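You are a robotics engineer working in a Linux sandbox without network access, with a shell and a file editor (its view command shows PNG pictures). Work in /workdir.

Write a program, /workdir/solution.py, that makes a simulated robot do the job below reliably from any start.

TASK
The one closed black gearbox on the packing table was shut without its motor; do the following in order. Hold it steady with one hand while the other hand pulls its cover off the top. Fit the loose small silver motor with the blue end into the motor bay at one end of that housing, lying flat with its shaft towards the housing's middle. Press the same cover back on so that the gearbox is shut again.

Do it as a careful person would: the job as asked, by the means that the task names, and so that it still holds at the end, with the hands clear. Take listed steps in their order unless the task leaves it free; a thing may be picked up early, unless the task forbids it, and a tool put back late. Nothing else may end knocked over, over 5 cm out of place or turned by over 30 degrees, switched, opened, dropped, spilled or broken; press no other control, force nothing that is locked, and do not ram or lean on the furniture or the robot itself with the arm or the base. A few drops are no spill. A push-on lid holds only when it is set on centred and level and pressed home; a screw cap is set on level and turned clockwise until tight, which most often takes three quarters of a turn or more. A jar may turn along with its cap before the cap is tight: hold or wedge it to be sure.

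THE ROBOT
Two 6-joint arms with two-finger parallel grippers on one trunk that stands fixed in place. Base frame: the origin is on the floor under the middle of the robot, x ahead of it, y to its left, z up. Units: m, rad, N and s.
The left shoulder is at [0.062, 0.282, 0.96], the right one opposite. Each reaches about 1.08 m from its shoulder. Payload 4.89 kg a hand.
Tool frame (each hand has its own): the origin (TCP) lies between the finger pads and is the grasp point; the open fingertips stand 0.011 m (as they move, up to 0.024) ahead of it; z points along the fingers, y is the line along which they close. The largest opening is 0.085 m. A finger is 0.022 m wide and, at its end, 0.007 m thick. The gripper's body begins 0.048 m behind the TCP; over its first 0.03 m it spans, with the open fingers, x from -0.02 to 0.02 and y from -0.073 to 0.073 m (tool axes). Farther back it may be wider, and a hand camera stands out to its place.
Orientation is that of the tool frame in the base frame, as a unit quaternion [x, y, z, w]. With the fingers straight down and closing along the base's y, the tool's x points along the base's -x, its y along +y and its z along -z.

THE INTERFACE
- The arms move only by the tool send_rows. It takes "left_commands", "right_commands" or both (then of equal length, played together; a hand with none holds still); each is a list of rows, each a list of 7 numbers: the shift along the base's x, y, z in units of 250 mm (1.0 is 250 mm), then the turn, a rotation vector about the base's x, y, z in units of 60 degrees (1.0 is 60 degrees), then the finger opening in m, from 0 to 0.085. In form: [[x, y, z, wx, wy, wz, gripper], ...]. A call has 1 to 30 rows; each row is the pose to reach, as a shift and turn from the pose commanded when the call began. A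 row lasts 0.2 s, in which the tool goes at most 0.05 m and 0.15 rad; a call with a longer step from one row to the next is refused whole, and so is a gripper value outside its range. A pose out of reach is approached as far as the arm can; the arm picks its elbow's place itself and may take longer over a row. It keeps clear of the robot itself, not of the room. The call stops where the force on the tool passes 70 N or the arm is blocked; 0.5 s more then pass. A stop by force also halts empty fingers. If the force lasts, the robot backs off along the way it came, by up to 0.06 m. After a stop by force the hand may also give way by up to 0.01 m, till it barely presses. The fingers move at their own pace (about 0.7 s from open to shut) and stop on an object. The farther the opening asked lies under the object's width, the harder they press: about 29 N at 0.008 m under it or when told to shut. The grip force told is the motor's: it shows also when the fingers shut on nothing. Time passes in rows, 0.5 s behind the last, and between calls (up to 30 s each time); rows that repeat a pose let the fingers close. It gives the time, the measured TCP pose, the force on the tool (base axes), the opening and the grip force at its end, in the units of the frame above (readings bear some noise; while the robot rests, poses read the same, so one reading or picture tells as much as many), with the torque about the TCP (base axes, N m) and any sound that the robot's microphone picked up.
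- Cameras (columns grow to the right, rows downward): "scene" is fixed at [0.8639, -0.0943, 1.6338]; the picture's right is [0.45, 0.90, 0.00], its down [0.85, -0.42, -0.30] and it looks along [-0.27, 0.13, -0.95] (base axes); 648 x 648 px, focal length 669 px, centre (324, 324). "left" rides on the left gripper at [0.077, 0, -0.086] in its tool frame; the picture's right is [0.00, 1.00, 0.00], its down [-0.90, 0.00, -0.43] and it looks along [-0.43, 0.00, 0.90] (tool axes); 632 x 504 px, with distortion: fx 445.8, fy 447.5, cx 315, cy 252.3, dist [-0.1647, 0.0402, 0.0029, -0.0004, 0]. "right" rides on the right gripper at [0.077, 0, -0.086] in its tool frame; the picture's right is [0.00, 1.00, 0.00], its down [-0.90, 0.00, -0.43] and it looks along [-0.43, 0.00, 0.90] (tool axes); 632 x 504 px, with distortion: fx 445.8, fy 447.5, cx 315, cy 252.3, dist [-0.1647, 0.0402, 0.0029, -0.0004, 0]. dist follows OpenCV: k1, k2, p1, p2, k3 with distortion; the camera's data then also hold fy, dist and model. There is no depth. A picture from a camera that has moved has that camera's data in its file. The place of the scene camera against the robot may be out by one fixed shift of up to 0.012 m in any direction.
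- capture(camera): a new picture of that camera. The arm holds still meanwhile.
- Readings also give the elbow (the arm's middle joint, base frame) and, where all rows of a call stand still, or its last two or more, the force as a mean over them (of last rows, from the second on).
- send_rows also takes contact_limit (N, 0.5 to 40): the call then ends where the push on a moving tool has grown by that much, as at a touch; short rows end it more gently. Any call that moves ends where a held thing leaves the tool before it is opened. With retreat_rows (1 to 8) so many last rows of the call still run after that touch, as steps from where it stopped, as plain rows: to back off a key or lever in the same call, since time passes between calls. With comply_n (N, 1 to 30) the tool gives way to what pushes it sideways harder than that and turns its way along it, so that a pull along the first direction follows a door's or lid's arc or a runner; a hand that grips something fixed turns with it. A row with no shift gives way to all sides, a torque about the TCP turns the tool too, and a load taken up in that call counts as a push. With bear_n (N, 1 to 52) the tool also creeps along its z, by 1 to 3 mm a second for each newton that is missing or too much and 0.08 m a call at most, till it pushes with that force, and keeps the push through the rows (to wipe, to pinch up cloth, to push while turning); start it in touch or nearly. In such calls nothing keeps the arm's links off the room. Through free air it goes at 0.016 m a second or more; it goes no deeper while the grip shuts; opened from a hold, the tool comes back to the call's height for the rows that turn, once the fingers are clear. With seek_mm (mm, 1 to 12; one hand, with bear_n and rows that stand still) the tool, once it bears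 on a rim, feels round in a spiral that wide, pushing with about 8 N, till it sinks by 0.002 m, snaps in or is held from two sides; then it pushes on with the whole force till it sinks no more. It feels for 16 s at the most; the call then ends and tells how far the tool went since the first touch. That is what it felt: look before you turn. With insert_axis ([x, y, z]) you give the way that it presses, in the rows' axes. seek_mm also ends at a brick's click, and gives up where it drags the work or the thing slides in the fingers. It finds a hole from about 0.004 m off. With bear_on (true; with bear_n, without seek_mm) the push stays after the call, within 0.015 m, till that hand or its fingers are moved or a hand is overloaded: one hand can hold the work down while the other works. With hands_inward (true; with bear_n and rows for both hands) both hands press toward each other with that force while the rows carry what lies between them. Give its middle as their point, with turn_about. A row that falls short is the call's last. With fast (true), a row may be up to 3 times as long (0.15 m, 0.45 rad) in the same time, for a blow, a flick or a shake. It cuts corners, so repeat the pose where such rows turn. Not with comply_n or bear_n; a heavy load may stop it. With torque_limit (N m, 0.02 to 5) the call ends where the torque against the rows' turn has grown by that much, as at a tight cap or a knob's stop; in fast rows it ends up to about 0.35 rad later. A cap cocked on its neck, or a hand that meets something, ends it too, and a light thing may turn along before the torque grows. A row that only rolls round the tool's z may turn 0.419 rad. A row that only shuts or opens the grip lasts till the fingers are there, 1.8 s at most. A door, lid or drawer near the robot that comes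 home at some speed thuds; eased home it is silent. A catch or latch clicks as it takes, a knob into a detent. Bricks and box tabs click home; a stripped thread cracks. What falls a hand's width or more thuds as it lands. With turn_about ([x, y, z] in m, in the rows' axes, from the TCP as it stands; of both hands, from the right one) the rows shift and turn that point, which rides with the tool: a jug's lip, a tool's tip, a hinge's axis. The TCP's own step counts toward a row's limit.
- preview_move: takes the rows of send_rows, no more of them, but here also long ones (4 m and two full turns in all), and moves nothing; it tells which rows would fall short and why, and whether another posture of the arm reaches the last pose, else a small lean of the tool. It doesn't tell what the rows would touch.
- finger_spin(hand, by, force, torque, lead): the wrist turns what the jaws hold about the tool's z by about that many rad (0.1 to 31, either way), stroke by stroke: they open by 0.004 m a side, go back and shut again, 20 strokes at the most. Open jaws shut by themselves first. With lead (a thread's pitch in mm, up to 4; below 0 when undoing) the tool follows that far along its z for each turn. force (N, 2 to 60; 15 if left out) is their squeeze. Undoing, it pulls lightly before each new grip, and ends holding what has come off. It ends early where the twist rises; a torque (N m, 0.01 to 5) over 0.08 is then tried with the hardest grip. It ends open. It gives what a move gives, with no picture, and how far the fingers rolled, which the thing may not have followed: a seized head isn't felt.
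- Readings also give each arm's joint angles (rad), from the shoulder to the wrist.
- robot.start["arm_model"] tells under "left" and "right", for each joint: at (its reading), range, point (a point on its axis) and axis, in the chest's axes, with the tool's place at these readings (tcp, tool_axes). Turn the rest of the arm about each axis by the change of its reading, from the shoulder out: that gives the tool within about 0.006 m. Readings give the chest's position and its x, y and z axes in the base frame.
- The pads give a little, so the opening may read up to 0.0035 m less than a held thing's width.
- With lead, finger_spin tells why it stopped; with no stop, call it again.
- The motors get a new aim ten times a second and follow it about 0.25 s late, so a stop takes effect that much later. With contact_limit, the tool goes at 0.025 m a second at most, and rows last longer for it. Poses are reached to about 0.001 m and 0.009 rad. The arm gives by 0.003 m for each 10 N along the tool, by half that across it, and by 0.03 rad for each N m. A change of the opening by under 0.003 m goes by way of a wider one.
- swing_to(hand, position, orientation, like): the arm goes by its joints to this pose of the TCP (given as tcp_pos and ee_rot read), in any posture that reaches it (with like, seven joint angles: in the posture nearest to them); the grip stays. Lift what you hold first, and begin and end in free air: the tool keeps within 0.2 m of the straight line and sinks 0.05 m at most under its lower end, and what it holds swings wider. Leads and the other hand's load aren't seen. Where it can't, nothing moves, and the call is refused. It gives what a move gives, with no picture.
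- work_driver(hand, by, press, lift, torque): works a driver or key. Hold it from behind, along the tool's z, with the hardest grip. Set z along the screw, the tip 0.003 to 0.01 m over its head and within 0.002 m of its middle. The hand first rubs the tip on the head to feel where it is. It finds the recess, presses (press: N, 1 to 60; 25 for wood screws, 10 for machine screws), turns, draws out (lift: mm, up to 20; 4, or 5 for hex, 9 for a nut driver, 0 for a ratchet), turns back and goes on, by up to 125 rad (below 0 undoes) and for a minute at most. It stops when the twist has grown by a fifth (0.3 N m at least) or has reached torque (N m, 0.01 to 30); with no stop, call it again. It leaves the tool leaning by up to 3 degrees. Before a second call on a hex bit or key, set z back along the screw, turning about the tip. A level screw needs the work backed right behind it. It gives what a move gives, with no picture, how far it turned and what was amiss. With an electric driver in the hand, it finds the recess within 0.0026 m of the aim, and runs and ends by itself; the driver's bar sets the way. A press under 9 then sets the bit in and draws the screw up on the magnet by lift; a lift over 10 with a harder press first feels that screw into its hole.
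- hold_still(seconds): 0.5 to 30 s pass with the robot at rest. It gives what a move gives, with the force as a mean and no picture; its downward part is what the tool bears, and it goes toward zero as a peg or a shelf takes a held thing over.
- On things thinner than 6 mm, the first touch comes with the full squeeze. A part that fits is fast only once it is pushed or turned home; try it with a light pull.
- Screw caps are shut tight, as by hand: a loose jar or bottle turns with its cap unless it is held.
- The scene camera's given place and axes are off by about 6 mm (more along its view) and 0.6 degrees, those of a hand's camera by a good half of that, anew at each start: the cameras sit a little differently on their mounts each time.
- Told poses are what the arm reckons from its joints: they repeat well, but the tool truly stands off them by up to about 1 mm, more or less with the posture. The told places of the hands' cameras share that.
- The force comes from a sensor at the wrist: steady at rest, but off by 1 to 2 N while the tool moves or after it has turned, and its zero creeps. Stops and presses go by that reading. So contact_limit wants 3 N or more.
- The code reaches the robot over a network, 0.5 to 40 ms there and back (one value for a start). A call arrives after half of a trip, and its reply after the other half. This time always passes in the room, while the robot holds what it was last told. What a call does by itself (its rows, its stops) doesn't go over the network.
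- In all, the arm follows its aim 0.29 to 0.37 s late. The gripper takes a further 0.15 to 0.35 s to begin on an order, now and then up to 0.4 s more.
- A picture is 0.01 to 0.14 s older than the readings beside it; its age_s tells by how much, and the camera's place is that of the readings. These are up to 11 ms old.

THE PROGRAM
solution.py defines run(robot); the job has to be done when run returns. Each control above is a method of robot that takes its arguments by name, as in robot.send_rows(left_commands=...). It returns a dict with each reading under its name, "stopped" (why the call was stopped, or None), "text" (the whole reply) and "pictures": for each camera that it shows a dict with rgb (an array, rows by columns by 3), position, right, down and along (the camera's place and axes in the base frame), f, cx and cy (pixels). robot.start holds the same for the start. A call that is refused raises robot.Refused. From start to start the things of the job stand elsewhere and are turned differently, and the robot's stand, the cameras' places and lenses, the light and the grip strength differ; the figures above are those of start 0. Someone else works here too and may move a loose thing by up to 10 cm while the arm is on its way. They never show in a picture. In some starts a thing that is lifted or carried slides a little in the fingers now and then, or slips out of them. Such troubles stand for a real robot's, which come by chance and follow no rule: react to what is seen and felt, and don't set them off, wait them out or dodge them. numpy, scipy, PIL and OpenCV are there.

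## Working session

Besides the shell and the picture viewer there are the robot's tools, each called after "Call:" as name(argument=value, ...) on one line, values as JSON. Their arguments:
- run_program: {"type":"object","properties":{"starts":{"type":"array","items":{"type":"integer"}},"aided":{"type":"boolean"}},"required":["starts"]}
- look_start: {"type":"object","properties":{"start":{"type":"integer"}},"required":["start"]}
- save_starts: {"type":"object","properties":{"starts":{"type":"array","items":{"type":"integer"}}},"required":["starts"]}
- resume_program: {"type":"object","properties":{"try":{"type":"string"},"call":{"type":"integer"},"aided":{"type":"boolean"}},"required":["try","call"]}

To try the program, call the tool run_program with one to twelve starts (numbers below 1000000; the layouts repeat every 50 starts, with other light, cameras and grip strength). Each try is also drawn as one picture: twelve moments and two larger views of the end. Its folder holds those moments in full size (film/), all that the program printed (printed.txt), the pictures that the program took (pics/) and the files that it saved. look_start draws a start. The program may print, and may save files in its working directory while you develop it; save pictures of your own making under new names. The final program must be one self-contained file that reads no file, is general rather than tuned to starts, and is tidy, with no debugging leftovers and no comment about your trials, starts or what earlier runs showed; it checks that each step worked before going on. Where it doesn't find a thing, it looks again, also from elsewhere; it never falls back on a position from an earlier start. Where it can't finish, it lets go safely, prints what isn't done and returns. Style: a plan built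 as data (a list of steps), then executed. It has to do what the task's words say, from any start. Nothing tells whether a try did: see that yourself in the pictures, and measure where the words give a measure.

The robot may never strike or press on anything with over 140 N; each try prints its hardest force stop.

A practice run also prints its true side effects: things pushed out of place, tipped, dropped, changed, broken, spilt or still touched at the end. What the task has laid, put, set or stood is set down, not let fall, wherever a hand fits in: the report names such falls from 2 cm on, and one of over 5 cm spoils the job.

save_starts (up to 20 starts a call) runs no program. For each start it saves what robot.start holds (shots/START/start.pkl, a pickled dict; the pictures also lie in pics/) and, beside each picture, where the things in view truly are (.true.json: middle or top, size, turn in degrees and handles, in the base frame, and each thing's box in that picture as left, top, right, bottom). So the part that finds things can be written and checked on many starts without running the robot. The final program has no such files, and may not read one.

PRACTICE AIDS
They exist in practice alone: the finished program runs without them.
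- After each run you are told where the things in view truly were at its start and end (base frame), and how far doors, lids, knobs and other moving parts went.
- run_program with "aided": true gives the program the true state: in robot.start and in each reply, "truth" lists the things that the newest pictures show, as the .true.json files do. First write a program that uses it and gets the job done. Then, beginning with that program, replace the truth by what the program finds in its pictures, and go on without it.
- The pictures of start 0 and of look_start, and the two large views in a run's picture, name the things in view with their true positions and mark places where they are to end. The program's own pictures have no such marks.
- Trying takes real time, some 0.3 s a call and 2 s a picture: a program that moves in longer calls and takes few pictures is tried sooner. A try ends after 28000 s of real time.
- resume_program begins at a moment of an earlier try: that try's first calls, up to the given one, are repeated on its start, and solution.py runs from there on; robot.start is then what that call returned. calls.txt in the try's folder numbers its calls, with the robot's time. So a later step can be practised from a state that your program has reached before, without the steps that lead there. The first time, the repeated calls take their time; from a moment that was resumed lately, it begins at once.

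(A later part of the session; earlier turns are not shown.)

View /workdir/pics/crops.png

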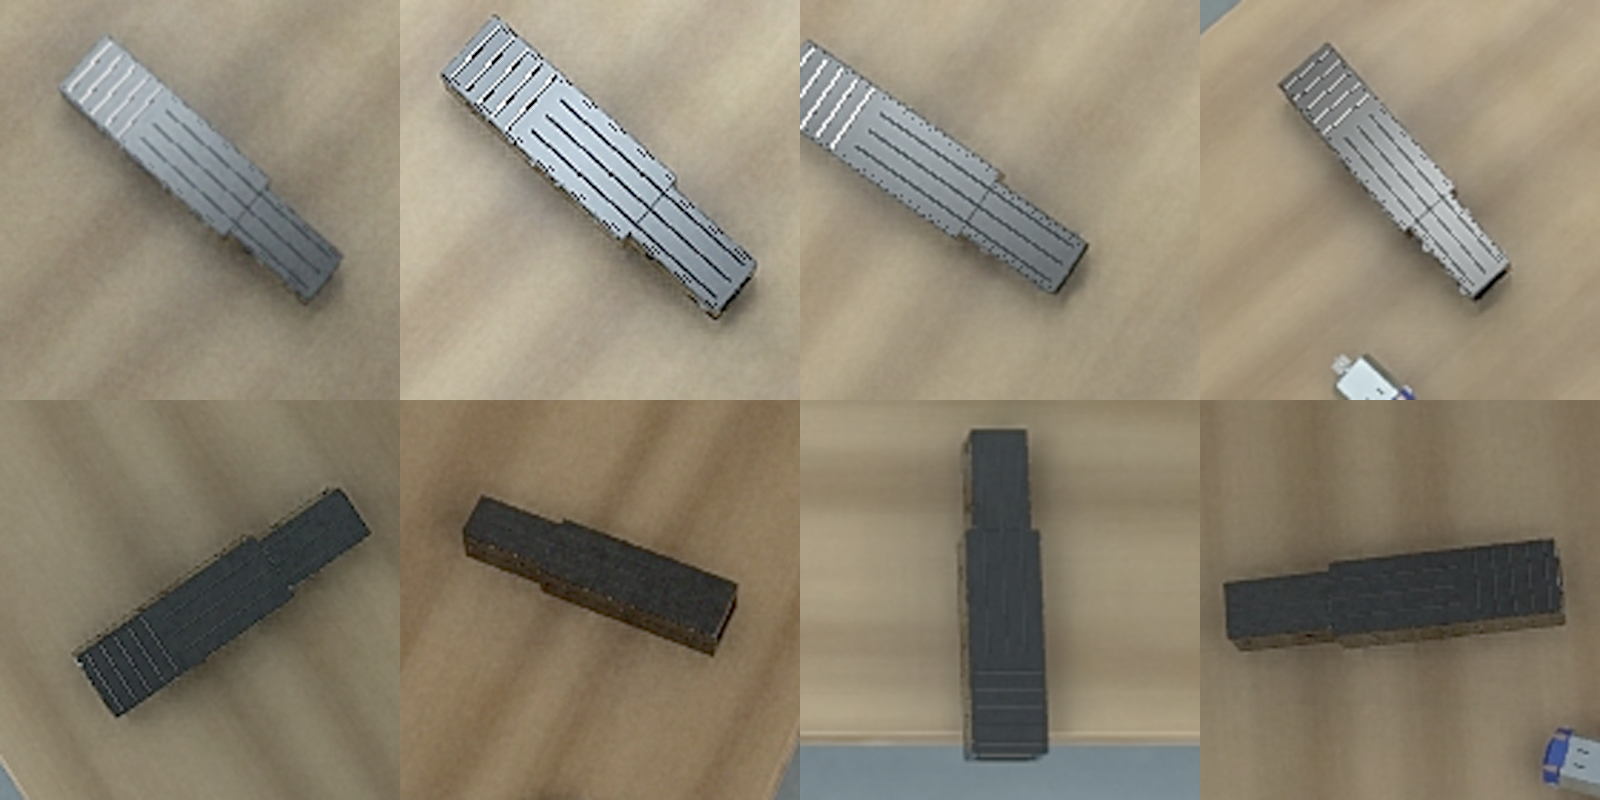

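```bash
mkdir -p /workdir/dev; cd /workdir/dev; cat > base.py <<'E'
import numpy as np, cv2, pickle
from scipy.spatial.transform import Rotation as Rot, Slerp
np.set_printoptions(precision=4, suppress=True, linewidth=200)
UP=np.array([0,0,1.])
def unit(v): v=np.asarray(v,float); return v/np.linalg.norm(v)
def frame(z,y):
    z=unit(z); y=np.asarray(y,float); y=unit(y-z*(y@z)); return np.column_stack([np.cross(y,z),y,z])
def rv(v): return Rot.from_rotvec(v).as_matrix()
class Bot:
    def __init__(s,robot):
        s.r=robot; s.last=robot.start; s.cmd={}; s.grip={}; s.n=0
        for h in('left','right'):
            s.cmd[h]=s.pose(h); s.grip[h]=min(0.085,s.last[h+'_gripper_width'])
    def pose(s,h): return np.array(s.last[h+'_tcp_pos']),Rot.from_quat(s.last[h+'_ee_rot']).as_matrix()
    def take(s,r):
        s.last={**s.last,**r}; return r
    def show(s,h,tag=''):
        l=s.last; p,R=s.pose(h)
        print(f"{tag} t={l['time']} {h} p={p} z={R[:,2]} F={l[h+'_ft_force']} T={l[h+'_torque']} w={l[h+'_gripper_width']} gf={l[h+'_grasp_force']} stop={l['stopped']}")
    def move(s,h,p=None,R=None,g=None,step=0.04,turn=0.12,hold=0,**kw):
        p0,R0=s.cmd[h]
        p=p0 if p is None else np.asarray(p,float); R=R0 if R is None else R
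        if g is not None: s.grip[h]=g
        w=Rot.from_matrix(R@R0.T).as_rotvec()
        n=max(1,int(np.ceil(max(np.linalg.norm(p-p0)/step,np.linalg.norm(w)/turn)-1e-9)))
        ts=[i/n for i in range(1,n+1)]+[1]*hold
        t0=0
        for k in range(0,len(ts),30):
            ch=ts[k:k+30]
            rows=[list((p-p0)*(t-t0)/0.25)+list(w*(t-t0)/(np.pi/3))+[s.grip[h]] for t in ch]
            r=s.take(s.r.send_rows(**{h+'_commands':rows},**kw)); t0=ch[-1]
            if r['stopped']:
                s.cmd[h]=s.pose(h); return r
        s.cmd[h]=(p,R)
        if 'bear_n' in kw or 'comply_n' in kw: s.cmd[h]=s.pose(h)
        return r
    def swing(s,h,p,R,like=None):
        kw={} if like is None else {'like':list(like)}
        r=s.take(s.r.swing_to(hand=h,position=list(p),orientation=list(Rot.from_matrix(R).as_quat()),**kw)); s.cmd[h]=s.pose(h); return r
    def cap(s,c,name=None):
        r=s.take(s.r.capture(camera=c)); pic=r['pictures'][c]
        if name: pickle.dump({'pic':pic,'read':{k:v for k,v in s.last.items() if k not in('pictures','arm_model')}},open(name+'.pkl','wb'))
        return pic
def truth(robot):
    t=robot.start['truth']
    return t
E
cat > e1.py <<'E'
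def run(robot):
    b=Bot(robot)
    print(robot.start['truth'])
    G=np.array([0.75,-0.042,0.77]); u=unit([1,1,0]); v=unit([-1,1,0]); M=np.array([0.634,-0.01,0.768])
    b.move('left',[0.5,0.35,1.05])
    R=frame(-UP,v)
    b.move('right',G+[0,0,0.15],R); b.show('right'); print(b.last['text']); print(b.last.keys(), b.last['pictures'].keys())
    b.move('right',G+[0,0,0.04]); b.show('right'); b.cap('right','top')
    # from the front, camera on top
    R=frame(u*np.sin(1.2)-UP*np.cos(1.2),-v)
    b.move('right',G+[0,0,0.12])
    b.move('right',None,frame(-UP,u)); b.move('right',None,frame(-UP,-v)); b.show('right')
    b.move('right',G+[0,0,0.05]-u*0.05,frame(u*np.sin(0.5)-UP*np.cos(0.5),-v)); b.show('right');b.cap('right','top2')
    b.move('right',G+[0,0,0.12]);b.move('right',None,frame(-UP,u)); b.move('right',None,frame(-UP,v)); b.show('right')
    b.move('right',G+[0,0,0.035]-u*0.045,frame(u*np.sin(0.6)-UP*np.cos(0.6),v)); b.show('right');b.cap('right','front')
    b.move('right',M+[0,0,0.035],frame(-UP,v)); b.show('right');b.cap('right','motor')
    b.move('right',[0.5,-0.35,1.0])
    b.move('left',G+[0,0,0.15],frame(-UP,u)); b.show('left')
    b.move('left',G+[0,0,0.03],frame(-v*np.sin(0.6)-UP*np.cos(0.6),u)); b.show('left');b.cap('left','side')
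    b.cap('scene','sc')
E
cat base.py e1.py > ../solution.py
```

```text
(no output)
```

Call:
run_program(starts=[1], aided=true)

```text
start 1: the program ran to its end; ended at 36 s after 21 calls; force stops 0; side effects: none; picture: runs/004_start1/film.png
truly, at the start (base frame, m): closed gearbox middle [0.75, -0.042, 0.765], turned 45.0 degrees; toy motor middle [0.634, -0.01, 0.768], turned 105.0 degrees; motor bay top [0.722, -0.07, 0.762], turned 45.0 degrees; top left spares cabinet drawer middle [0.896, 0.183, 1.008], slid to 0.0 (shut 0.0, open 0.125); second left spares cabinet drawer middle [0.896, 0.183, 0.935], slid to 0.0 (shut 0.0, open 0.125); third left spares cabinet drawer middle [0.896, 0.183, 0.862], slid to 0.0 (shut 0.0, open 0.125); bottom left spares cabinet drawer middle [0.896, 0.183, 0.789], slid to 0.0 (shut 0.0, open 0.125); gearbox cover middle [0.75, -0.042, 0.776], turned 45.0 degrees; third second spares cabinet drawer middle [0.965, 0.114, 0.862], slid to 0.0 (shut 0.0, open 0.125); bottom second spares cabinet drawer middle [0.965, 0.114, 0.789], slid to 0.0 (shut 0.0, open 0.125)
truly, at the end (base frame, m): closed gearbox middle [0.75, -0.042, 0.765], turned 45.0 degrees; toy motor middle [0.634, -0.01, 0.768], turned 105.0 degrees; motor bay top [0.722, -0.07, 0.762], turned 45.0 degrees; gearbox cover middle [0.75, -0.042, 0.776], turned 45.0 degrees; toothed rack middle [1.005, 0.016, 0.775], turned -29.0 degrees; bottom left spares cabinet drawer middle [0.896, 0.183, 0.789], slid to 0.0 (shut 0.0, open 0.125); third left spares cabinet drawer middle [0.896, 0.183, 0.862], slid to 0.0 (shut 0.0, open 0.125); bottom third spares cabinet drawer middle [1.033, 0.046, 0.789], slid to 0.0 (shut 0.0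, open 0.125); second left spares cabinet drawer middle [0.896, 0.183, 0.935], slid to 0.0 (shut 0.0, open 0.125); top left spares cabinet drawer middle [0.896, 0.183, 1.008], slid to 0.0 (shut 0.0, open 0.125); bottom right spares cabinet drawer middle [1.102, -0.023, 0.789], slid to 0.0 (shut 0.0, open 0.125); third right spares cabinet drawer middle [1.102, -0.023, 0.862], slid to 0.0 (shut 0.0, open 0.125); packing box middle [1.11, -0.29, 0.79], turned -42.0 degrees
truly, parts that move: top left spares cabinet drawer slides from 0 (shut) to 125 (open) mm: 0 at the start, 0 to 0 on the way, 0 at the end; second left spares cabinet drawer slides from 0 (shut) to 125 (open) mm: 0 at the start, 0 to 0 on the way, 0 at the end; third left spares cabinet drawer slides from 0 (shut) to 125 (open) mm: 0 at the start, 0 to 0 on the way, 0 at the end; bottom left spares cabinet drawer slides from 0 (shut) to 125 (open) mm: 0 at the start, 0 to 0 on the way, 0 at the end; third second spares cabinet drawer slides from 0 (shut) to 125 (open) mm: 0 at the start, 0 to 0 on the way, 0 at the end; bottom second spares cabinet drawer slides from 0 (shut) to 125 (open) mm: 0 at the start, 0 to 0 on the way, 0 at the end; bottom third spares cabinet drawer slides from 0 (shut) to 125 (open) mm: 0 at the start, 0 to 0 on the way, 0 at the end; bottom right spares cabinet drawer slides from 0 (shut) to 125 (open) mm: 0 at the start, 0 to 0 on the way, 0 at the end
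ht p=[ 0.7499 -0.0419  0.9199] z=[ 0.  0. -1.] F=[-0.3, -1.0, -1.1] T=[0.14, -0.02, -0.05] w=0.0853 gf=0.1 stop=None
time: 4.9
left_tcp_pos: [0.4998, 0.35, 1.0494]
left_ee_rot: [0.001, 1.0, 0.0, 0.0]
left_ft_force: [0.3, -0.1, 0.3]
left_torque: [0.02, 0.04, 0.0]
left_gripper_width: 0.0853
left_grasp_force: 0.0
left_joint angles: [-0.148, -0.134, 0.0, 1.936, 1.801, 1.571, -0.148]
left_elbow: [0.0049, 0.4049, 1.381]
right_tcp_pos: [0.7499, -0.0419, 0.9199]
right_ee_rot: [-0.382, 0.924, 0.0, 0.0]
right_ft_force: [-0.3, -1.0, -1.1]
right_torque: [0.14, -0.02, -0.05]
right_gripper_width: 0.0853
right_grasp_force: 0.1
right_joint angles: [0.33, 0.773, 0.0, 1.061, 1.834, 1.571, -0.454]
right_elbow: [0.3389, -0.317, 1.264]
right joints allow a turn about the tool's z of: [3.491, -2.618]
chest position: [-0.0, -0.0001, 0.9599]
chest axes: [[1.0, 0.0001, 0.0], [-0.0001, 1.0, 0.0], [0.0, 0.0, 1.0]]
dict_keys(['stopped', 'text', 'time', 'left_tcp_pos', 'left_ee_rot', 'left_ft_force', 'left_torque', 'left_gripper_width', 'left_grasp_force', 'left_joint angles', 'left_elbow', 'right_tcp_pos', 'right_ee_rot', 'right_ft_force', 'right_torque', 'right_gripper_width', 'right_grasp_force', 'right_joint angles', 'right_elbow', 'chest position', 'chest axes', 'truth', 'pictures', 'arm_model', "left joints allow a turn about the tool's z of", "right joints allow a turn about the tool's z of"]) dict_keys([])
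 t=6.2 right p=[ 0.7497 -0.0417  0.81  ] z=[ 0.  0. -1.] F=[-0.2, -1.2, -0.9] T=[0.17, -0.01, -0.04] w=0.0853 gf=0.1 stop=None
 t=14.3 right p=[ 0.7501 -0.0419  0.8899] z=[-0.0018 -0.0008 -1.    ] F=[-0.5, 3.4, 1.5] T=[-0.52, -0.18, 0.09] w=0.0853 gf=0.1 stop=None
 t=15.9 right p=[ 0.7146 -0.0775  0.8197] z=[ 0.3422  0.3345 -0.878 ] F=[-0.8, 3.6, 2.1] T=[-0.56, -0.11, -0.13] w=0.0853 gf=0.1 stop=None
 t=24.2 right p=[ 0.75   -0.0419  0.8903] z=[ 0.0011  0.0026 -1.    ] F=[0.0, -1.1, -0.7] T=[0.14, 0.04, -0.06] w=0.0853 gf=0.0 stop=None
 t=25.9 right p=[ 0.7184 -0.0739  0.8053] z=[ 0.3979  0.3939 -0.8286] F=[0.1, -1.0, 0.2] T=[0.11, 0.07, 0.06] w=0.0853 gf=0.0 stop=None
 t=27.6 right p=[ 0.6336 -0.0099  0.8022] z=[-0.0011 -0.0026 -1.    ] F=[0.1, -1.0, -1.1] T=[0.16, 0.04, -0.04] w=0.0853 gf=0.0 stop=None
 t=33.9 left p=[ 0.7493 -0.0425  0.92  ] z=[-0.0029  0.0034 -1.    ] F=[0.5, -0.6, -1.7] T=[0.06, 0.05, -0.01] w=0.0853 gf=0.1 stop=None
 t=35.6 left p=[ 0.7491 -0.042   0.7995] z=[ 0.4009 -0.3968 -0.8257] F=[0.4, 1.5, -3.1] T=[-0.37, -0.19, -0.09] w=0.0853 gf=0.0 stop=None
```

```bash
cd /workdir/runs/004_start1; ls . pics film; cat calls.txt | head -8; head -c 1500 printed.txt; cat > /workdir/dev/mont.py <<'E'
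import sys,pickle,cv2,numpy as np
# usage: mont.py out gamma cols scale files...
out,gam,cols,sc=sys.argv[1],float(sys.argv[2]),int(sys.argv[3]),float(sys.argv[4]);T=[]
for f in sys.argv[5:]:
    im=pickle.load(open(f,'rb'))['pic']['rgb'][:,:,::-1] if f.endswith('pkl') else cv2.imread(f)
    im=(255*(im/255.)**gam).astype(np.uint8)
    im=cv2.resize(im,None,fx=sc,fy=sc,interpolation=cv2.INTER_AREA if sc<1 else cv2.INTER_CUBIC)
    cv2.putText(im,f.split('/')[-1][:-4],(4,14),0,.5,(0,255,255),1);T.append(im)
H=max(t.shape[0] for t in T);W=max(t.shape[1] for t in T)
T=[cv2.copyMakeBorder(t,0,H-t.shape[0],0,W-t.shape[1],0) for t in T]
while len(T)%cols:T.append(T[0]*0)
cv2.imwrite(out,np.vstack([np.hstack(T[i:i+cols]) for i in range(0,len(T),cols)]))
E
python3 /workdir/dev/mont.py /workdir/pics/m.png 0.6 3 1 top.pkl top2.pkl front.pkl motor.pkl side.pkl sc.pkl
```

```text
.:
calls.txt
film
film.png
front.pkl
motor.pkl
pics
printed.txt
sc.pkl
side.pkl
solution.py
top.pkl
top2.pkl

film:
00_0s.png
01_6s.png
02_6s.png
03_14s.png
04_21s.png
05_21s.png
06_26s.png
07_26s.png
08_34s.png
09_36s.png
10_36s.png
11_36s.png

pics:
000_left.json
000_left.png
000_right.json
000_right.png
000_scene.json
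000_scene.png
005_right.json
005_right.png
011_right.json
011_right.png
018_right.json
018_right.png
020_right.json
020_right.png
025_left.json
025_left.png
026_scene.json
026_scene.png
1 2.1 s send_rows
2 4.9 s send_rows
3 6.2 s send_rows
4 6.2 s capture
5 7.3 s send_rows
6 10.8 s send_rows
7 14.3 s send_rows
8 15.9 s send_rows
[{'name': 'closed gearbox', 'centre': [0.75, -0.042, 0.765], 'size': [0.114, 0.026, 0.011], 'yaw': 45.0, 'tilt': 0, 'foot_top_z': [0.76, 0.771]}, {'name': 'toy motor', 'centre': [0.634, -0.01, 0.768], 'size': [0.032, 0.019, 0.015], 'yaw': 105.0, 'tilt': 0, 'foot_top_z': [0.76, 0.775]}, {'name': 'motor bay', 'top': [0.722, -0.07, 0.762], 'size': [0.035, 0.021], 'yaw': 45.0}, {'name': 'top left spares cabinet drawer', 'centre': [0.896, 0.183, 1.008], 'handles': [[0.838, 0.124, 1.023]], 'moves': 'slides', 'axis': [-0.71, -0.71, 0.0], 'now': 0.0, 'shut_open': [0.0, 0.125]}, {'name': 'second left spares cabinet drawer', 'centre': [0.896, 0.183, 0.935], 'handles': [[0.838, 0.124, 0.95]], 'moves': 'slides', 'axis': [-0.71, -0.71, 0.0], 'now': 0.0, 'shut_open': [0.0, 0.125]}, {'name': 'third left spares cabinet drawer', 'centre': [0.896, 0.183, 0.862], 'handles': [[0.838, 0.124, 0.877]], 'moves': 'slides', 'axis': [-0.71, -0.71, 0.0], 'now': 0.0, 'shut_open': [0.0, 0.125]}, {'name': 'bottom left spares cabinet drawer', 'centre': [0.896, 0.183, 0.789], 'handles': [[0.838, 0.124, 0.804]], 'moves': 'slides', 'axis': [-0.71, -0.71, 0.0], 'now': 0.0, 'shut_open': [0.0, 0.125]}, {'name': 'gearbox cover', 'centre': [0.75, -0.042, 0.776], 'size': [0.114, 0.026, 0.01], 'yaw': 45.0, 'tilt': 0, 'foot_top_z': [0.771, 0.781]}, {'name': 'third second spares cabinet drawer', 'centre': [0.965, 0.114, 0.862], 'handles': [[0.906, 0.056, 0.877]], 'moves': 'slides', 'axis':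 [-0.71, -0.71, 0.0], 'now': 0
```

View /workdir/pics/m.png

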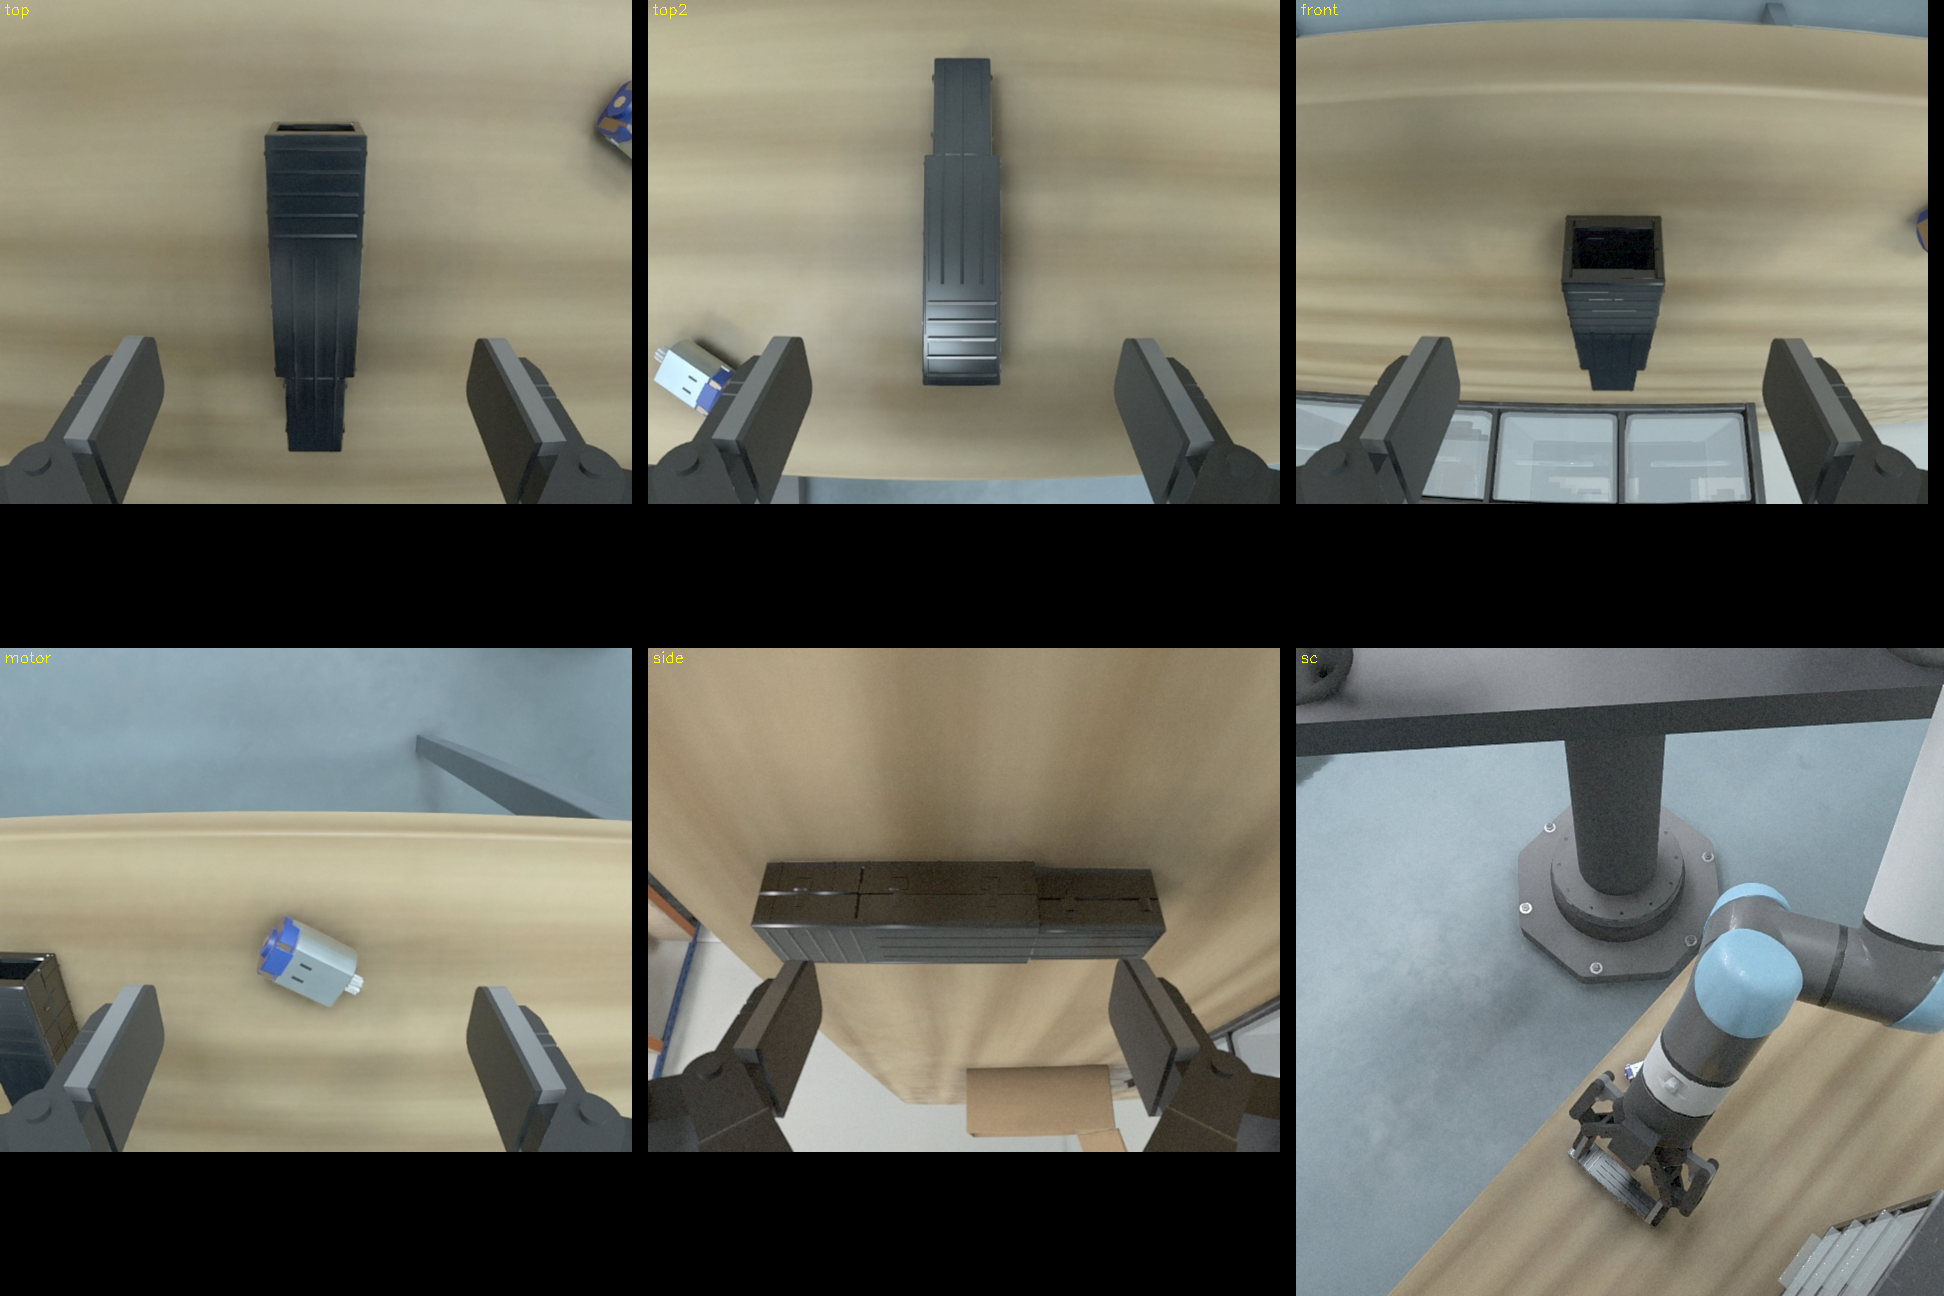

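```bash
cd /workdir/runs/004_start1; python3 -c "
import pickle,cv2,numpy as np
def L(f,x0,y0,x1,y1,s,g=0.45):
    im=pickle.load(open(f,'rb'))['pic']['rgb'][::-1,::-1,::-1] if 0 else pickle.load(open(f,'rb'))['pic']['rgb'][:,:,::-1]
    im=im[y0:y1,x0:x1][::-1,::-1]
    return cv2.resize((255*np.clip(im/110.,0,1)**g).astype(np.uint8),None,fx=s,fy=s,interpolation=cv2.INTER_CUBIC)
a=L('side.pkl',90,200,540,330,3);b=L('front.pkl',250,200,385,310,5);c=L('top.pkl',250,110,385,220,5)
cv2.imwrite('/workdir/pics/m.png',np.vstack([a,np.hstack([b,c])]))
"
```

```text
(no output)
```

View /workdir/pics/m.png

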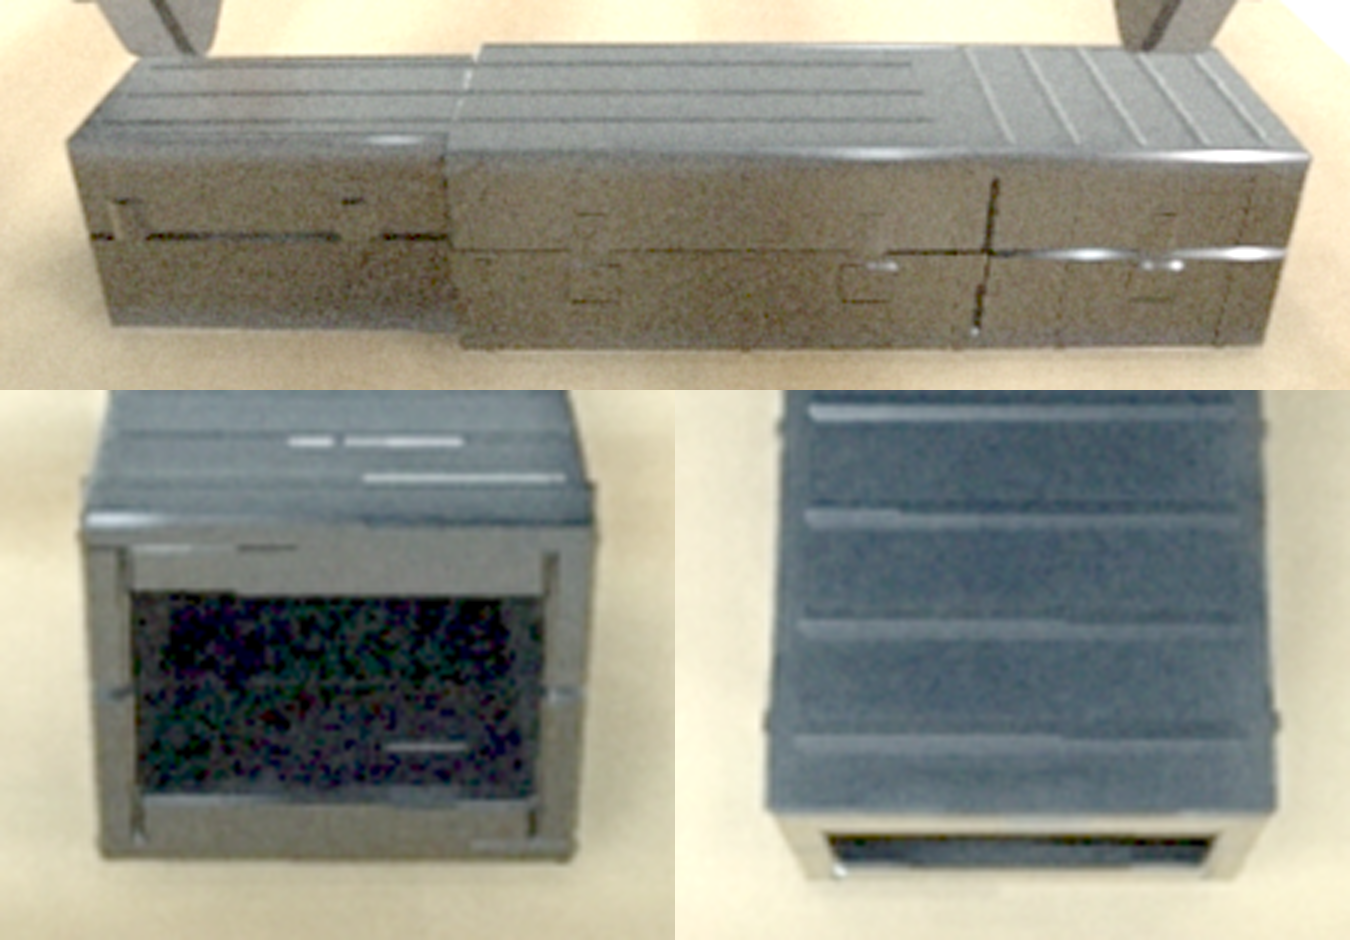

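```bash
cd /workdir/dev; cat >> base.py <<'E'
def tr(b,names=('closed gearbox','gearbox cover','toy motor')):
    print('   truth:',[(t['name'],t['centre'],t['yaw'],t['tilt']) for t in b.last.get('truth',[]) if t['name'] in names])
def snd(r):
    for l in r['text'].split('\n'):
        if not l.startswith(('time','left_','right_','chest','left joints','right joints')): print('   >>',l)
E
cat > e2.py <<'E'
def run(robot):
    b=Bot(robot)
    G=np.array([0.75,-0.042,0.76]); u=unit([1,1,0]); v=unit([-1,1,0])
    b.move('right',[0.5,-0.3,0.95])
    RL=frame(-UP,v)
    P=G+v*0.06+u*0.03
    b.move('left',P+UP*0.12,RL,g=0.026); b.move('left',P+UP*0.032,hold=2); b.show('left')
    r=b.move('left',P+UP*0.015,step=0.001,contact_limit=4); b.show('left','touch'); snd(r)
    b.move('left',P+UP*0.08,g=0.05)
    RL=frame(-UP,-v)
    b.move('left',None,frame(-UP,-u));b.move('left',None,RL)
    P=G-u*0.0
    b.move('left',P+UP*0.08); b.move('left',P+UP*(0.0237+0.0125),step=0.02,hold=2); b.show('left','pre'); b.cap('left','l0')
    r=b.move('left',g=0.0,hold=3); b.show('left','grip'); snd(r)
    r=b.move('left',P+UP*(0.0237+0.0125+0.01),step=0.005,hold=3); b.show('left','lift'); snd(r); b.cap('left','l1'); tr(b)
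    r=b.move('left',P+UP*(0.0237+0.0125),step=0.005,hold=3); b.show('left','down'); snd(r)
    th=np.radians(45)
    z=u*np.sin(th)-UP*np.cos(th); RR=frame(z,v)
    # lowest pad corner 1 mm over the table, 8 mm in from the wide end
    low=G-u*(0.057-0.008)+UP*0.001
    T=low-z*0.0237-RR[:,0]*0.011
    b.move('right',T-z*0.08,RR,g=0.045); b.show('right','pre')
    r=b.move('right',T,step=0.01,hold=2); b.show('right','at'); snd(r); b.cap('right','r0'); b.cap('scene','s0')
    r=b.move('right',g=0.0,hold=3); b.show('right','grip'); b.show('left'); snd(r)
    p=b.cmd['left'][0]
    for i in range(1,16):
        r=b.move('left',p+UP*0.001*i,hold=2); b.show('left',str(i)); print('      R',b.last['right_ft_force'],b.last['right_gripper_width']); snd(r)
    b.cap('right','r1'); b.cap('scene','s1'); tr(b)
E
cat base.py e2.py > ../solution.py
```

```text
(no output)
```

Call:
run_program(starts=[1], aided=true)

```text
start 1: the program ran to its end; ended at 51 s after 36 calls; force stops 0; side effects: housing shut is still touched; housing shut/cap is still touched; picture: runs/005_start1/film.png
truly, at the start (base frame, m): closed gearbox middle [0.75, -0.042, 0.765], turned 45.0 degrees; toy motor middle [0.634, -0.01, 0.768], turned 105.0 degrees; motor bay top [0.722, -0.07, 0.762], turned 45.0 degrees; top left spares cabinet drawer middle [0.896, 0.183, 1.008], slid to 0.0 (shut 0.0, open 0.125); second left spares cabinet drawer middle [0.896, 0.183, 0.935], slid to 0.0 (shut 0.0, open 0.125); third left spares cabinet drawer middle [0.896, 0.183, 0.862], slid to 0.0 (shut 0.0, open 0.125); bottom left spares cabinet drawer middle [0.896, 0.183, 0.789], slid to 0.0 (shut 0.0, open 0.125); gearbox cover middle [0.75, -0.042, 0.776], turned 45.0 degrees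; third second spares cabinet drawer middle [0.965, 0.114, 0.862], slid to 0.0 (shut 0.0, open 0.125); bottom second spares cabinet drawer middle [0.965, 0.114, 0.789], slid to 0.0 (shut 0.0, open 0.125)
truly, at the end (base frame, m): closed gearbox middle [0.75, -0.042, 0.766], turned 45.0 degrees; toy motor middle [0.634, -0.01, 0.768], turned 105.0 degrees; motor bay top [0.722, -0.07, 0.762], turned 45.0 degrees; gearbox cover middle [0.75, -0.042, 0.776], turned 45.0 degrees; bottom left spares cabinet drawer middle [0.896, 0.183, 0.789], slid to 0.0 (shut 0.0, open 0.125); third left spares cabinet drawer middle [0.896, 0.183, 0.862], slid to 0.0 (shut 0.0, open 0.125); bottom second spares cabinet drawer middle [0.965, 0.114, 0.789], slid to 0.0 (shut 0.0, open 0.125); third second spares cabinet drawer middle [0.965, 0.114, 0.862], slid to 0.0 (shut 0.0, open 0.125); second left spares cabinet drawer middle [0.896, 0.183, 0.935], slid to 0.0 (shut 0.0, open 0.125); toothed rack middle [1.005, 0.016, 0.775], turned -29.0 degrees; bottom third spares cabinet drawer middle [1.033, 0.046, 0.789], slid to 0.0 (shut 0.0, open 0.125); toothed rack middle [1.033, 0.039, 0.775], turned -52.0 degrees; top left spares cabinet drawer middle [0.896, 0.183, 1.008], slid to 0.0 (shut 0.0, open 0.125); toothed rack middle [1.06, 0.063, 0.775], turned -46.0 degrees; bottom right spares cabinet drawer middle [1.102, -0.023, 0.789], slid to 0.0 (shut 0.0, open 0.125); third right spares cabinet drawer middle [1.102, -0.023, 0.862], slid to 0.0 (shut 0.0, open 0.125)
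truly, parts that move: top left spares cabinet drawer slides from 0 (shut) to 125 (open) mm: 0 at the start, 0 to 0 on the way, 0 at the end; second left spares cabinet drawer slides from 0 (shut) to 125 (open) mm: 0 at the start, 0 to 0 on the way, 0 at the end; third left spares cabinet drawer slides from 0 (shut) to 125 (open) mm: 0 at the start, 0 to 0 on the way, 0 at the end; bottom left spares cabinet drawer slides from 0 (shut) to 125 (open) mm: 0 at the start, 0 to 0 on the way, 0 at the end; third second spares cabinet drawer slides from 0 (shut) to 125 (open) mm: 0 at the start, 0 to 0 on the way, 0 at the end; bottom second spares cabinet drawer slides from 0 (shut) to 125 (open) mm: 0 at the start, 0 to 0 on the way, 0 at the end; bottom third spares cabinet drawer slides from 0 (shut) to 125 (open) mm: 0 at the start, 0 to 0 on the way, 0 at the end; bottom right spares cabinet drawer slides from 0 (shut) to 125 (open) mm: 0 at the start, 0 to 0 on the way, 0 at the end
6 stop=None
      R [0.2, -1.5, -0.2] 0.026
2 t=33.9 left p=[0.7366 0.0036 0.7982] z=[-0.0018 -0.0078 -1.    ] F=[-0.5, 1.3, 2.1] T=[-0.15, 0.0, 0.0] w=0.0 gf=23.2 stop=None
      R [0.3, -1.3, -0.2] 0.026
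3 t=35.2 left p=[0.7366 0.0037 0.7995] z=[-0.0018 -0.0078 -1.    ] F=[-0.5, 1.3, 2.3] T=[-0.13, 0.01, 0.01] w=0.0 gf=24.0 stop=None
      R [0.2, -1.5, -0.2] 0.026
4 t=36.5 left p=[0.7367 0.0036 0.8004] z=[-0.0018 -0.0078 -1.    ] F=[-0.5, 1.3, 2.2] T=[-0.14, 0.01, 0.02] w=0.0 gf=23.4 stop=None
      R [0.6, -1.3, -0.2] 0.026
5 t=37.8 left p=[0.7367 0.0036 0.8016] z=[-0.0018 -0.0078 -1.    ] F=[-0.5, 1.5, 2.3] T=[-0.16, 0.01, 0.01] w=0.0 gf=23.8 stop=None
      R [0.4, -1.5, 0.0] 0.026
6 t=39.1 left p=[0.7364 0.0034 0.8019] z=[-0.0018 -0.0078 -1.    ] F=[-0.4, 1.3, 1.9] T=[-0.13, 0.02, 0.01] w=0.0 gf=23.3 stop=None
      R [0.4, -1.4, -0.2] 0.026
7 t=40.4 left p=[0.7366 0.0034 0.8031] z=[-0.0018 -0.0078 -1.    ] F=[-0.5, 1.2, 2.1] T=[-0.12, 0.02, 0.01] w=0.0 gf=23.7 stop=None
      R [0.3, -1.6, -0.2] 0.026
8 t=41.7 left p=[0.7368 0.0035 0.8043] z=[-0.0018 -0.0078 -1.    ] F=[-0.6, 1.3, 2.2] T=[-0.15, -0.01, 0.01] w=0.0 gf=23.7 stop=None
      R [0.3, -1.5, -0.4] 0.026
9 t=43.0 left p=[0.7368 0.0032 0.8053] z=[-0.0018 -0.0078 -1.    ] F=[-0.4, 1.3, 2.1] T=[-0.13, 0.02, 0.01] w=0.0 gf=23.4 stop=None
      R [0.4, -1.4, -0.1] 0.026
10 t=44.3 left p=[0.7366 0.0036 0.8063] z=[-0.0018 -0.0078 -1.    ] F=[-0.7, 1.4, 2.0] T=[-0.16, -0.02, 0.0] w=0.0 gf=22.8 stop=None
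      R [0.2, -1.4, -0.2] 0.026
11 t=45.5 left p=[0.7366 0.0034 0.8074] z=[-0.0018 -0.0078 -1.    ] F=[-0.6, 1.4, 2.5] T=[-0.17, 0.0, 0.0] w=0.0 gf=23.1 stop=None
      R [0.4, -1.4, 0.0] 0.026
12 t=46.8 left p=[0.7368 0.0034 0.8084] z=[-0.0018 -0.0078 -1.    ] F=[-0.4, 1.2, 2.1] T=[-0.12, 0.02, 0.0] w=0.0 gf=23.6 stop=None
      R [0.4, -1.4, -0.1] 0.026
13 t=48.1 left p=[0.7366 0.0035 0.8094] z=[-0.0018 -0.0078 -1.    ] F=[-0.7, 1.5, 2.1] T=[-0.17, -0.03, 0.0] w=0.0 gf=23.8 stop=None
      R [0.2, -1.3, -0.1] 0.026
14 t=49.4 left p=[0.7367 0.0033 0.8105] z=[-0.0018 -0.0078 -1.    ] F=[-0.5, 1.2, 1.8] T=[-0.12, 0.01, 0.0] w=0.0 gf=23.0 stop=None
      R [0.2, -1.3, -0.2] 0.026
15 t=50.7 left p=[0.7366 0.0033 0.8109] z=[-0.0018 -0.0078 -1.    ] F=[-0.3, 1.5, 2.3] T=[-0.18, 0.03, 0.0] w=0.0 gf=23.5 stop=None
      R [0.3, -1.3, -0.1] 0.026
   truth: [('closed gearbox', [0.75, -0.042, 0.766], 45.0, 0), ('toy motor', [0.634, -0.01, 0.768], 105.0, 0), ('gearbox cover', [0.75, -0.042, 0.776], 45.0, 0)]
```

```bash
cd /workdir/runs/005_start1; head -16 printed.txt | cut -c1-400
```

```text
 t=5.5 left p=[0.7289 0.0216 0.7919] z=[-0.0018 -0.0008 -1.    ] F=[-0.4, 0.8, 2.3] T=[-0.1, 0.0, 0.04] w=0.026 gf=0.1 stop=None
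touch t=8.6 left p=[0.729  0.0215 0.7834] z=[-0.0018 -0.0008 -1.    ] F=[0.2, 0.0, 0.6] T=[0.02, 0.03, -0.01] w=0.026 gf=0.0 stop=stopped in row 13 (left hand): the force on the tool changed by as much as was asked; the commanded pose now lies on the row's line, as far along as the tool got
   >> stopped in row 13 (left hand): the force on the tool changed by as much as was asked; the commanded pose now lies on the row's line, as far along as the tool got
pre t=17.9 left p=[0.7367 0.0033 0.7964] z=[-0.0009 -0.0039 -1.    ] F=[-0.5, 1.4, 2.7] T=[-0.15, 0.0, 0.02] w=0.05 gf=0.1 stop=None
grip t=20.2 left p=[0.7367 0.0035 0.7963] z=[-0.0018 -0.0078 -1.    ] F=[-0.5, 1.0, 2.5] T=[-0.11, -0.01, 0.02] w=0.0 gf=23.5 stop=None
lift t=21.9 left p=[0.7368 0.0037 0.8062] z=[-0.0018 -0.0078 -1.    ] F=[-0.8, 1.1, 2.2] T=[-0.12, -0.04, 0.0] w=0.0 gf=23.6 stop=None
   truth: [('closed gearbox', [0.75, -0.042, 0.765], 45.0, 0), ('toy motor', [0.634, -0.01, 0.768], 105.0, 0), ('gearbox cover', [0.75, -0.042, 0.776], 45.0, 0)]
down t=23.6 left p=[0.7364 0.0036 0.7963] z=[-0.0018 -0.0078 -1.    ] F=[-0.6, 1.3, 2.5] T=[-0.14, -0.01, 0.02] w=0.0 gf=23.5 stop=None
pre t=26.3 right p=[ 0.6684 -0.1232  0.8418] z=[ 0.4988  0.4971 -0.71  ] F=[0.7, -1.4, -0.2] T=[0.13, 0.08, 0.14] w=0.0452 gf=0.1 stop=None
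at t=29.0 right p=[ 0.7091 -0.0823  0.7855] z=[ 0.5016  0.4984 -0.7071] F=[0.2, -1.5, -0.3] T=[0.15, 0.03, 0.13] w=0.0452 gf=0.0 stop=None
grip t=31.3 right p=[ 0.7091 -0.0824  0.7855] z=[ 0.5016  0.4984 -0.7071] F=[0.3, -1.2, -0.2] T=[0.12, 0.05, 0.12] w=0.026 gf=31.4 stop=None
 t=31.3 left p=[0.7364 0.0036 0.7964] z=[-0.0018 -0.0078 -1.    ] F=[-0.6, 1.2, 2.2] T=[-0.13, -0.01, 0.02] w=0.0 gf=23.5 stop=None
1 t=32.6 left p=[0.7367 0.0037 0.7973] z=[-0.0018 -0.0078 -1.    ] F=[-0.5, 1.1, 2.4] T=[-0.11, 0.0, 0.02] w=0.0 gf=23.6 stop=None
      R [0.2, -1.5, -0.2] 0.026
2 t=33.9 left p=[0.7366 0.0036 0.7982] z=[-0.0018 -0.0078 -1.    ] F=[-0.5, 1.3, 2.1] T=[-0.15, 0.0, 0.0] w=0.0 gf=23.2 stop=None
      R [0.3, -1.3, -0.2] 0.026
```

```bash
cd /workdir/dev; cat > kin.py <<'E'
BASE=np.array([0.06,0.42,0.96]); L1,L2,D4,D5,D6=0.425,0.392,0.127,0.1,0.242
LO=np.array([-2.967,-1.658,0.035,-1.152,-2.967,-3.054]); HI=np.array([2.967,1.955,2.862,4.765,2.967,3.054])
MIR=np.diag([1.,-1,1])
def fk(h,q):
    e=np.array([np.cos(q[0]),-np.sin(q[0]),0]); n=np.array([np.sin(q[0]),np.cos(q[0]),0])
    el=BASE+L1*(np.sin(q[1])*e+np.cos(q[1])*UP); w1=el+L2*(np.sin(q[1]+q[2])*e+np.cos(q[1]+q[2])*UP)
    ph=q[1]+q[2]-q[3]; a=np.cos(ph)*e-np.sin(ph)*UP; w2=w1-D4*n; w3=w2+D5*a
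    z=-n*np.cos(q[4])-np.cross(a,n)*np.sin(q[4]); x=-a*np.cos(q[5])+np.cross(z,a)*np.sin(q[5])
    pts=np.array([el,w1,w2,w3,w3+D6*z])
    if h=='right': pts=pts@MIR; z=MIR@z; x=MIR@x
    return pts[-1],np.column_stack([x,np.cross(z,x),z]),pts
def ik(h,p,R,flip=1):
    p=np.array(p,float); z=R[:,2]; x=R[:,0]
    if h=='right': p=MIR@p; z=MIR@z; x=MIR@x
    w=p-D6*z-BASE; d=np.hypot(w[0],w[1])
    q1=np.arctan2(-w[1],w[0])-np.arcsin(D4/d)
    e=np.array([np.cos(q1),-np.sin(q1),0]); n=np.array([np.sin(q1),np.cos(q1),0])
    a=flip*unit(np.cross(z,n)); q5=flip*np.arccos(np.clip(-z@n,-1,1))
    w=w-D5*a; r,hh=w@e,w[2]; c=(r*r+hh*hh-L1*L1-L2*L2)/(2*L1*L2)
    if abs(c)>1: return None
    q3=np.arccos(c); q2=np.arctan2(r,hh)-np.arctan2(L2*np.sin(q3),L1+L2*c)
    q4=q2+q3-np.arctan2(-a[2],a@e); q4=(q4-LO[3]+0.18)%(2*np.pi)+LO[3]-0.18
    return np.array([q1,q2,q3,q4,q5,np.arctan2(x@np.cross(z,a),-x@a)])
def joints(b,h): q=b.last[h+'_joint angles']; return np.array(q[:2]+q[3:])
def jmove(b,h,p,R,g=None,flip=1,hold=0):
    q0=joints(b,h); q1=ik(h,p,R,flip); p0,R0=b.cmd[h]
    if g is not None: b.grip[h]=g
    for n in range(1,200):
        P=[(p0,R0)]+[fk(h,q0+(q1-q0)*i/n)[:2] for i in range(1,n)]+[(np.array(p),R)]
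        if all(np.linalg.norm(c[0]-a[0])<0.04 and Rot.from_matrix(c[1]@a[1].T).magnitude()<0.13 for a,c in zip(P,P[1:])): break
    P=P[1:]+[P[-1]]*hold
    for k in range(0,len(P),20):
        p0,R0=b.cmd[h]
        rows=[list((a-p0)/0.25)+list(Rot.from_matrix(A@R0.T).as_rotvec()/(np.pi/3))+[b.grip[h]] for a,A in P[k:k+20]]
        r=b.take(b.r.send_rows(**{h+'_commands':rows})); b.cmd[h]=P[k:k+20][-1]
        if r['stopped']: b.cmd[h]=b.pose(h); print('STOP',r['stopped']); return r
    return r
E
cat base.py kin.py > t.py; cat >> t.py <<'E'
import glob
for f in glob.glob('../runs/004_start1/*.pkl'):
    r=pickle.load(open(f,'rb'))['read']
    for h in('left','right'):
        q=r[h+'_joint angles'];q=np.array(q[:2]+q[3:]);p,R,_=fk(h,q);R0=Rot.from_quat(r[h+'_ee_rot']).as_matrix()
        print(p-r[h+'_tcp_pos'],round(Rot.from_matrix(R@R0.T).magnitude(),4),ik(h,r[h+'_tcp_pos'],R0)-q)
E
python3 t.py | head -6
python3 - <<'E'
s=open('e2.py').read()
a=s.index("    RL=frame(-UP,v)"); c=s.index("    P=G-u*0.0\n")
s=s[:a]+"    RL=frame(-UP,-v); jmove(b,'left',G+UP*0.1,RL,g=0.05)\n"+s[c:]
s=s.replace("range(1,16)","range(1,13)")
open('e2.py','w').write(s)
E
cat base.py kin.py e2.py > ../solution.py
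```

```text
[0.0022 0.0062 0.0001] 0.0022 [ 0.0101  0.003  -0.0047  0.0019  0.0069  0.0096]
[-0.0012 -0.0076  0.0005] 0.0022 [ 0.0179  0.0067 -0.005   0.0007 -0.0005  0.016 ]
[-0.0012  0.0071 -0.0001] 0.001 [ 0.0169  0.005  -0.0044  0.0016 -0.0002  0.0169]
[ 0.0015 -0.0063  0.0005] 0.0013 [ 0.0106  0.0035 -0.0044  0.0014  0.0046  0.0112]
[0.0022 0.0062 0.0001] 0.0022 [ 0.0101  0.003  -0.0047  0.0019  0.0069  0.0096]
[-0.0012 -0.0076  0.0005] 0.0022 [ 0.0179  0.0067 -0.005   0.0007 -0.0005  0.016 ]
```

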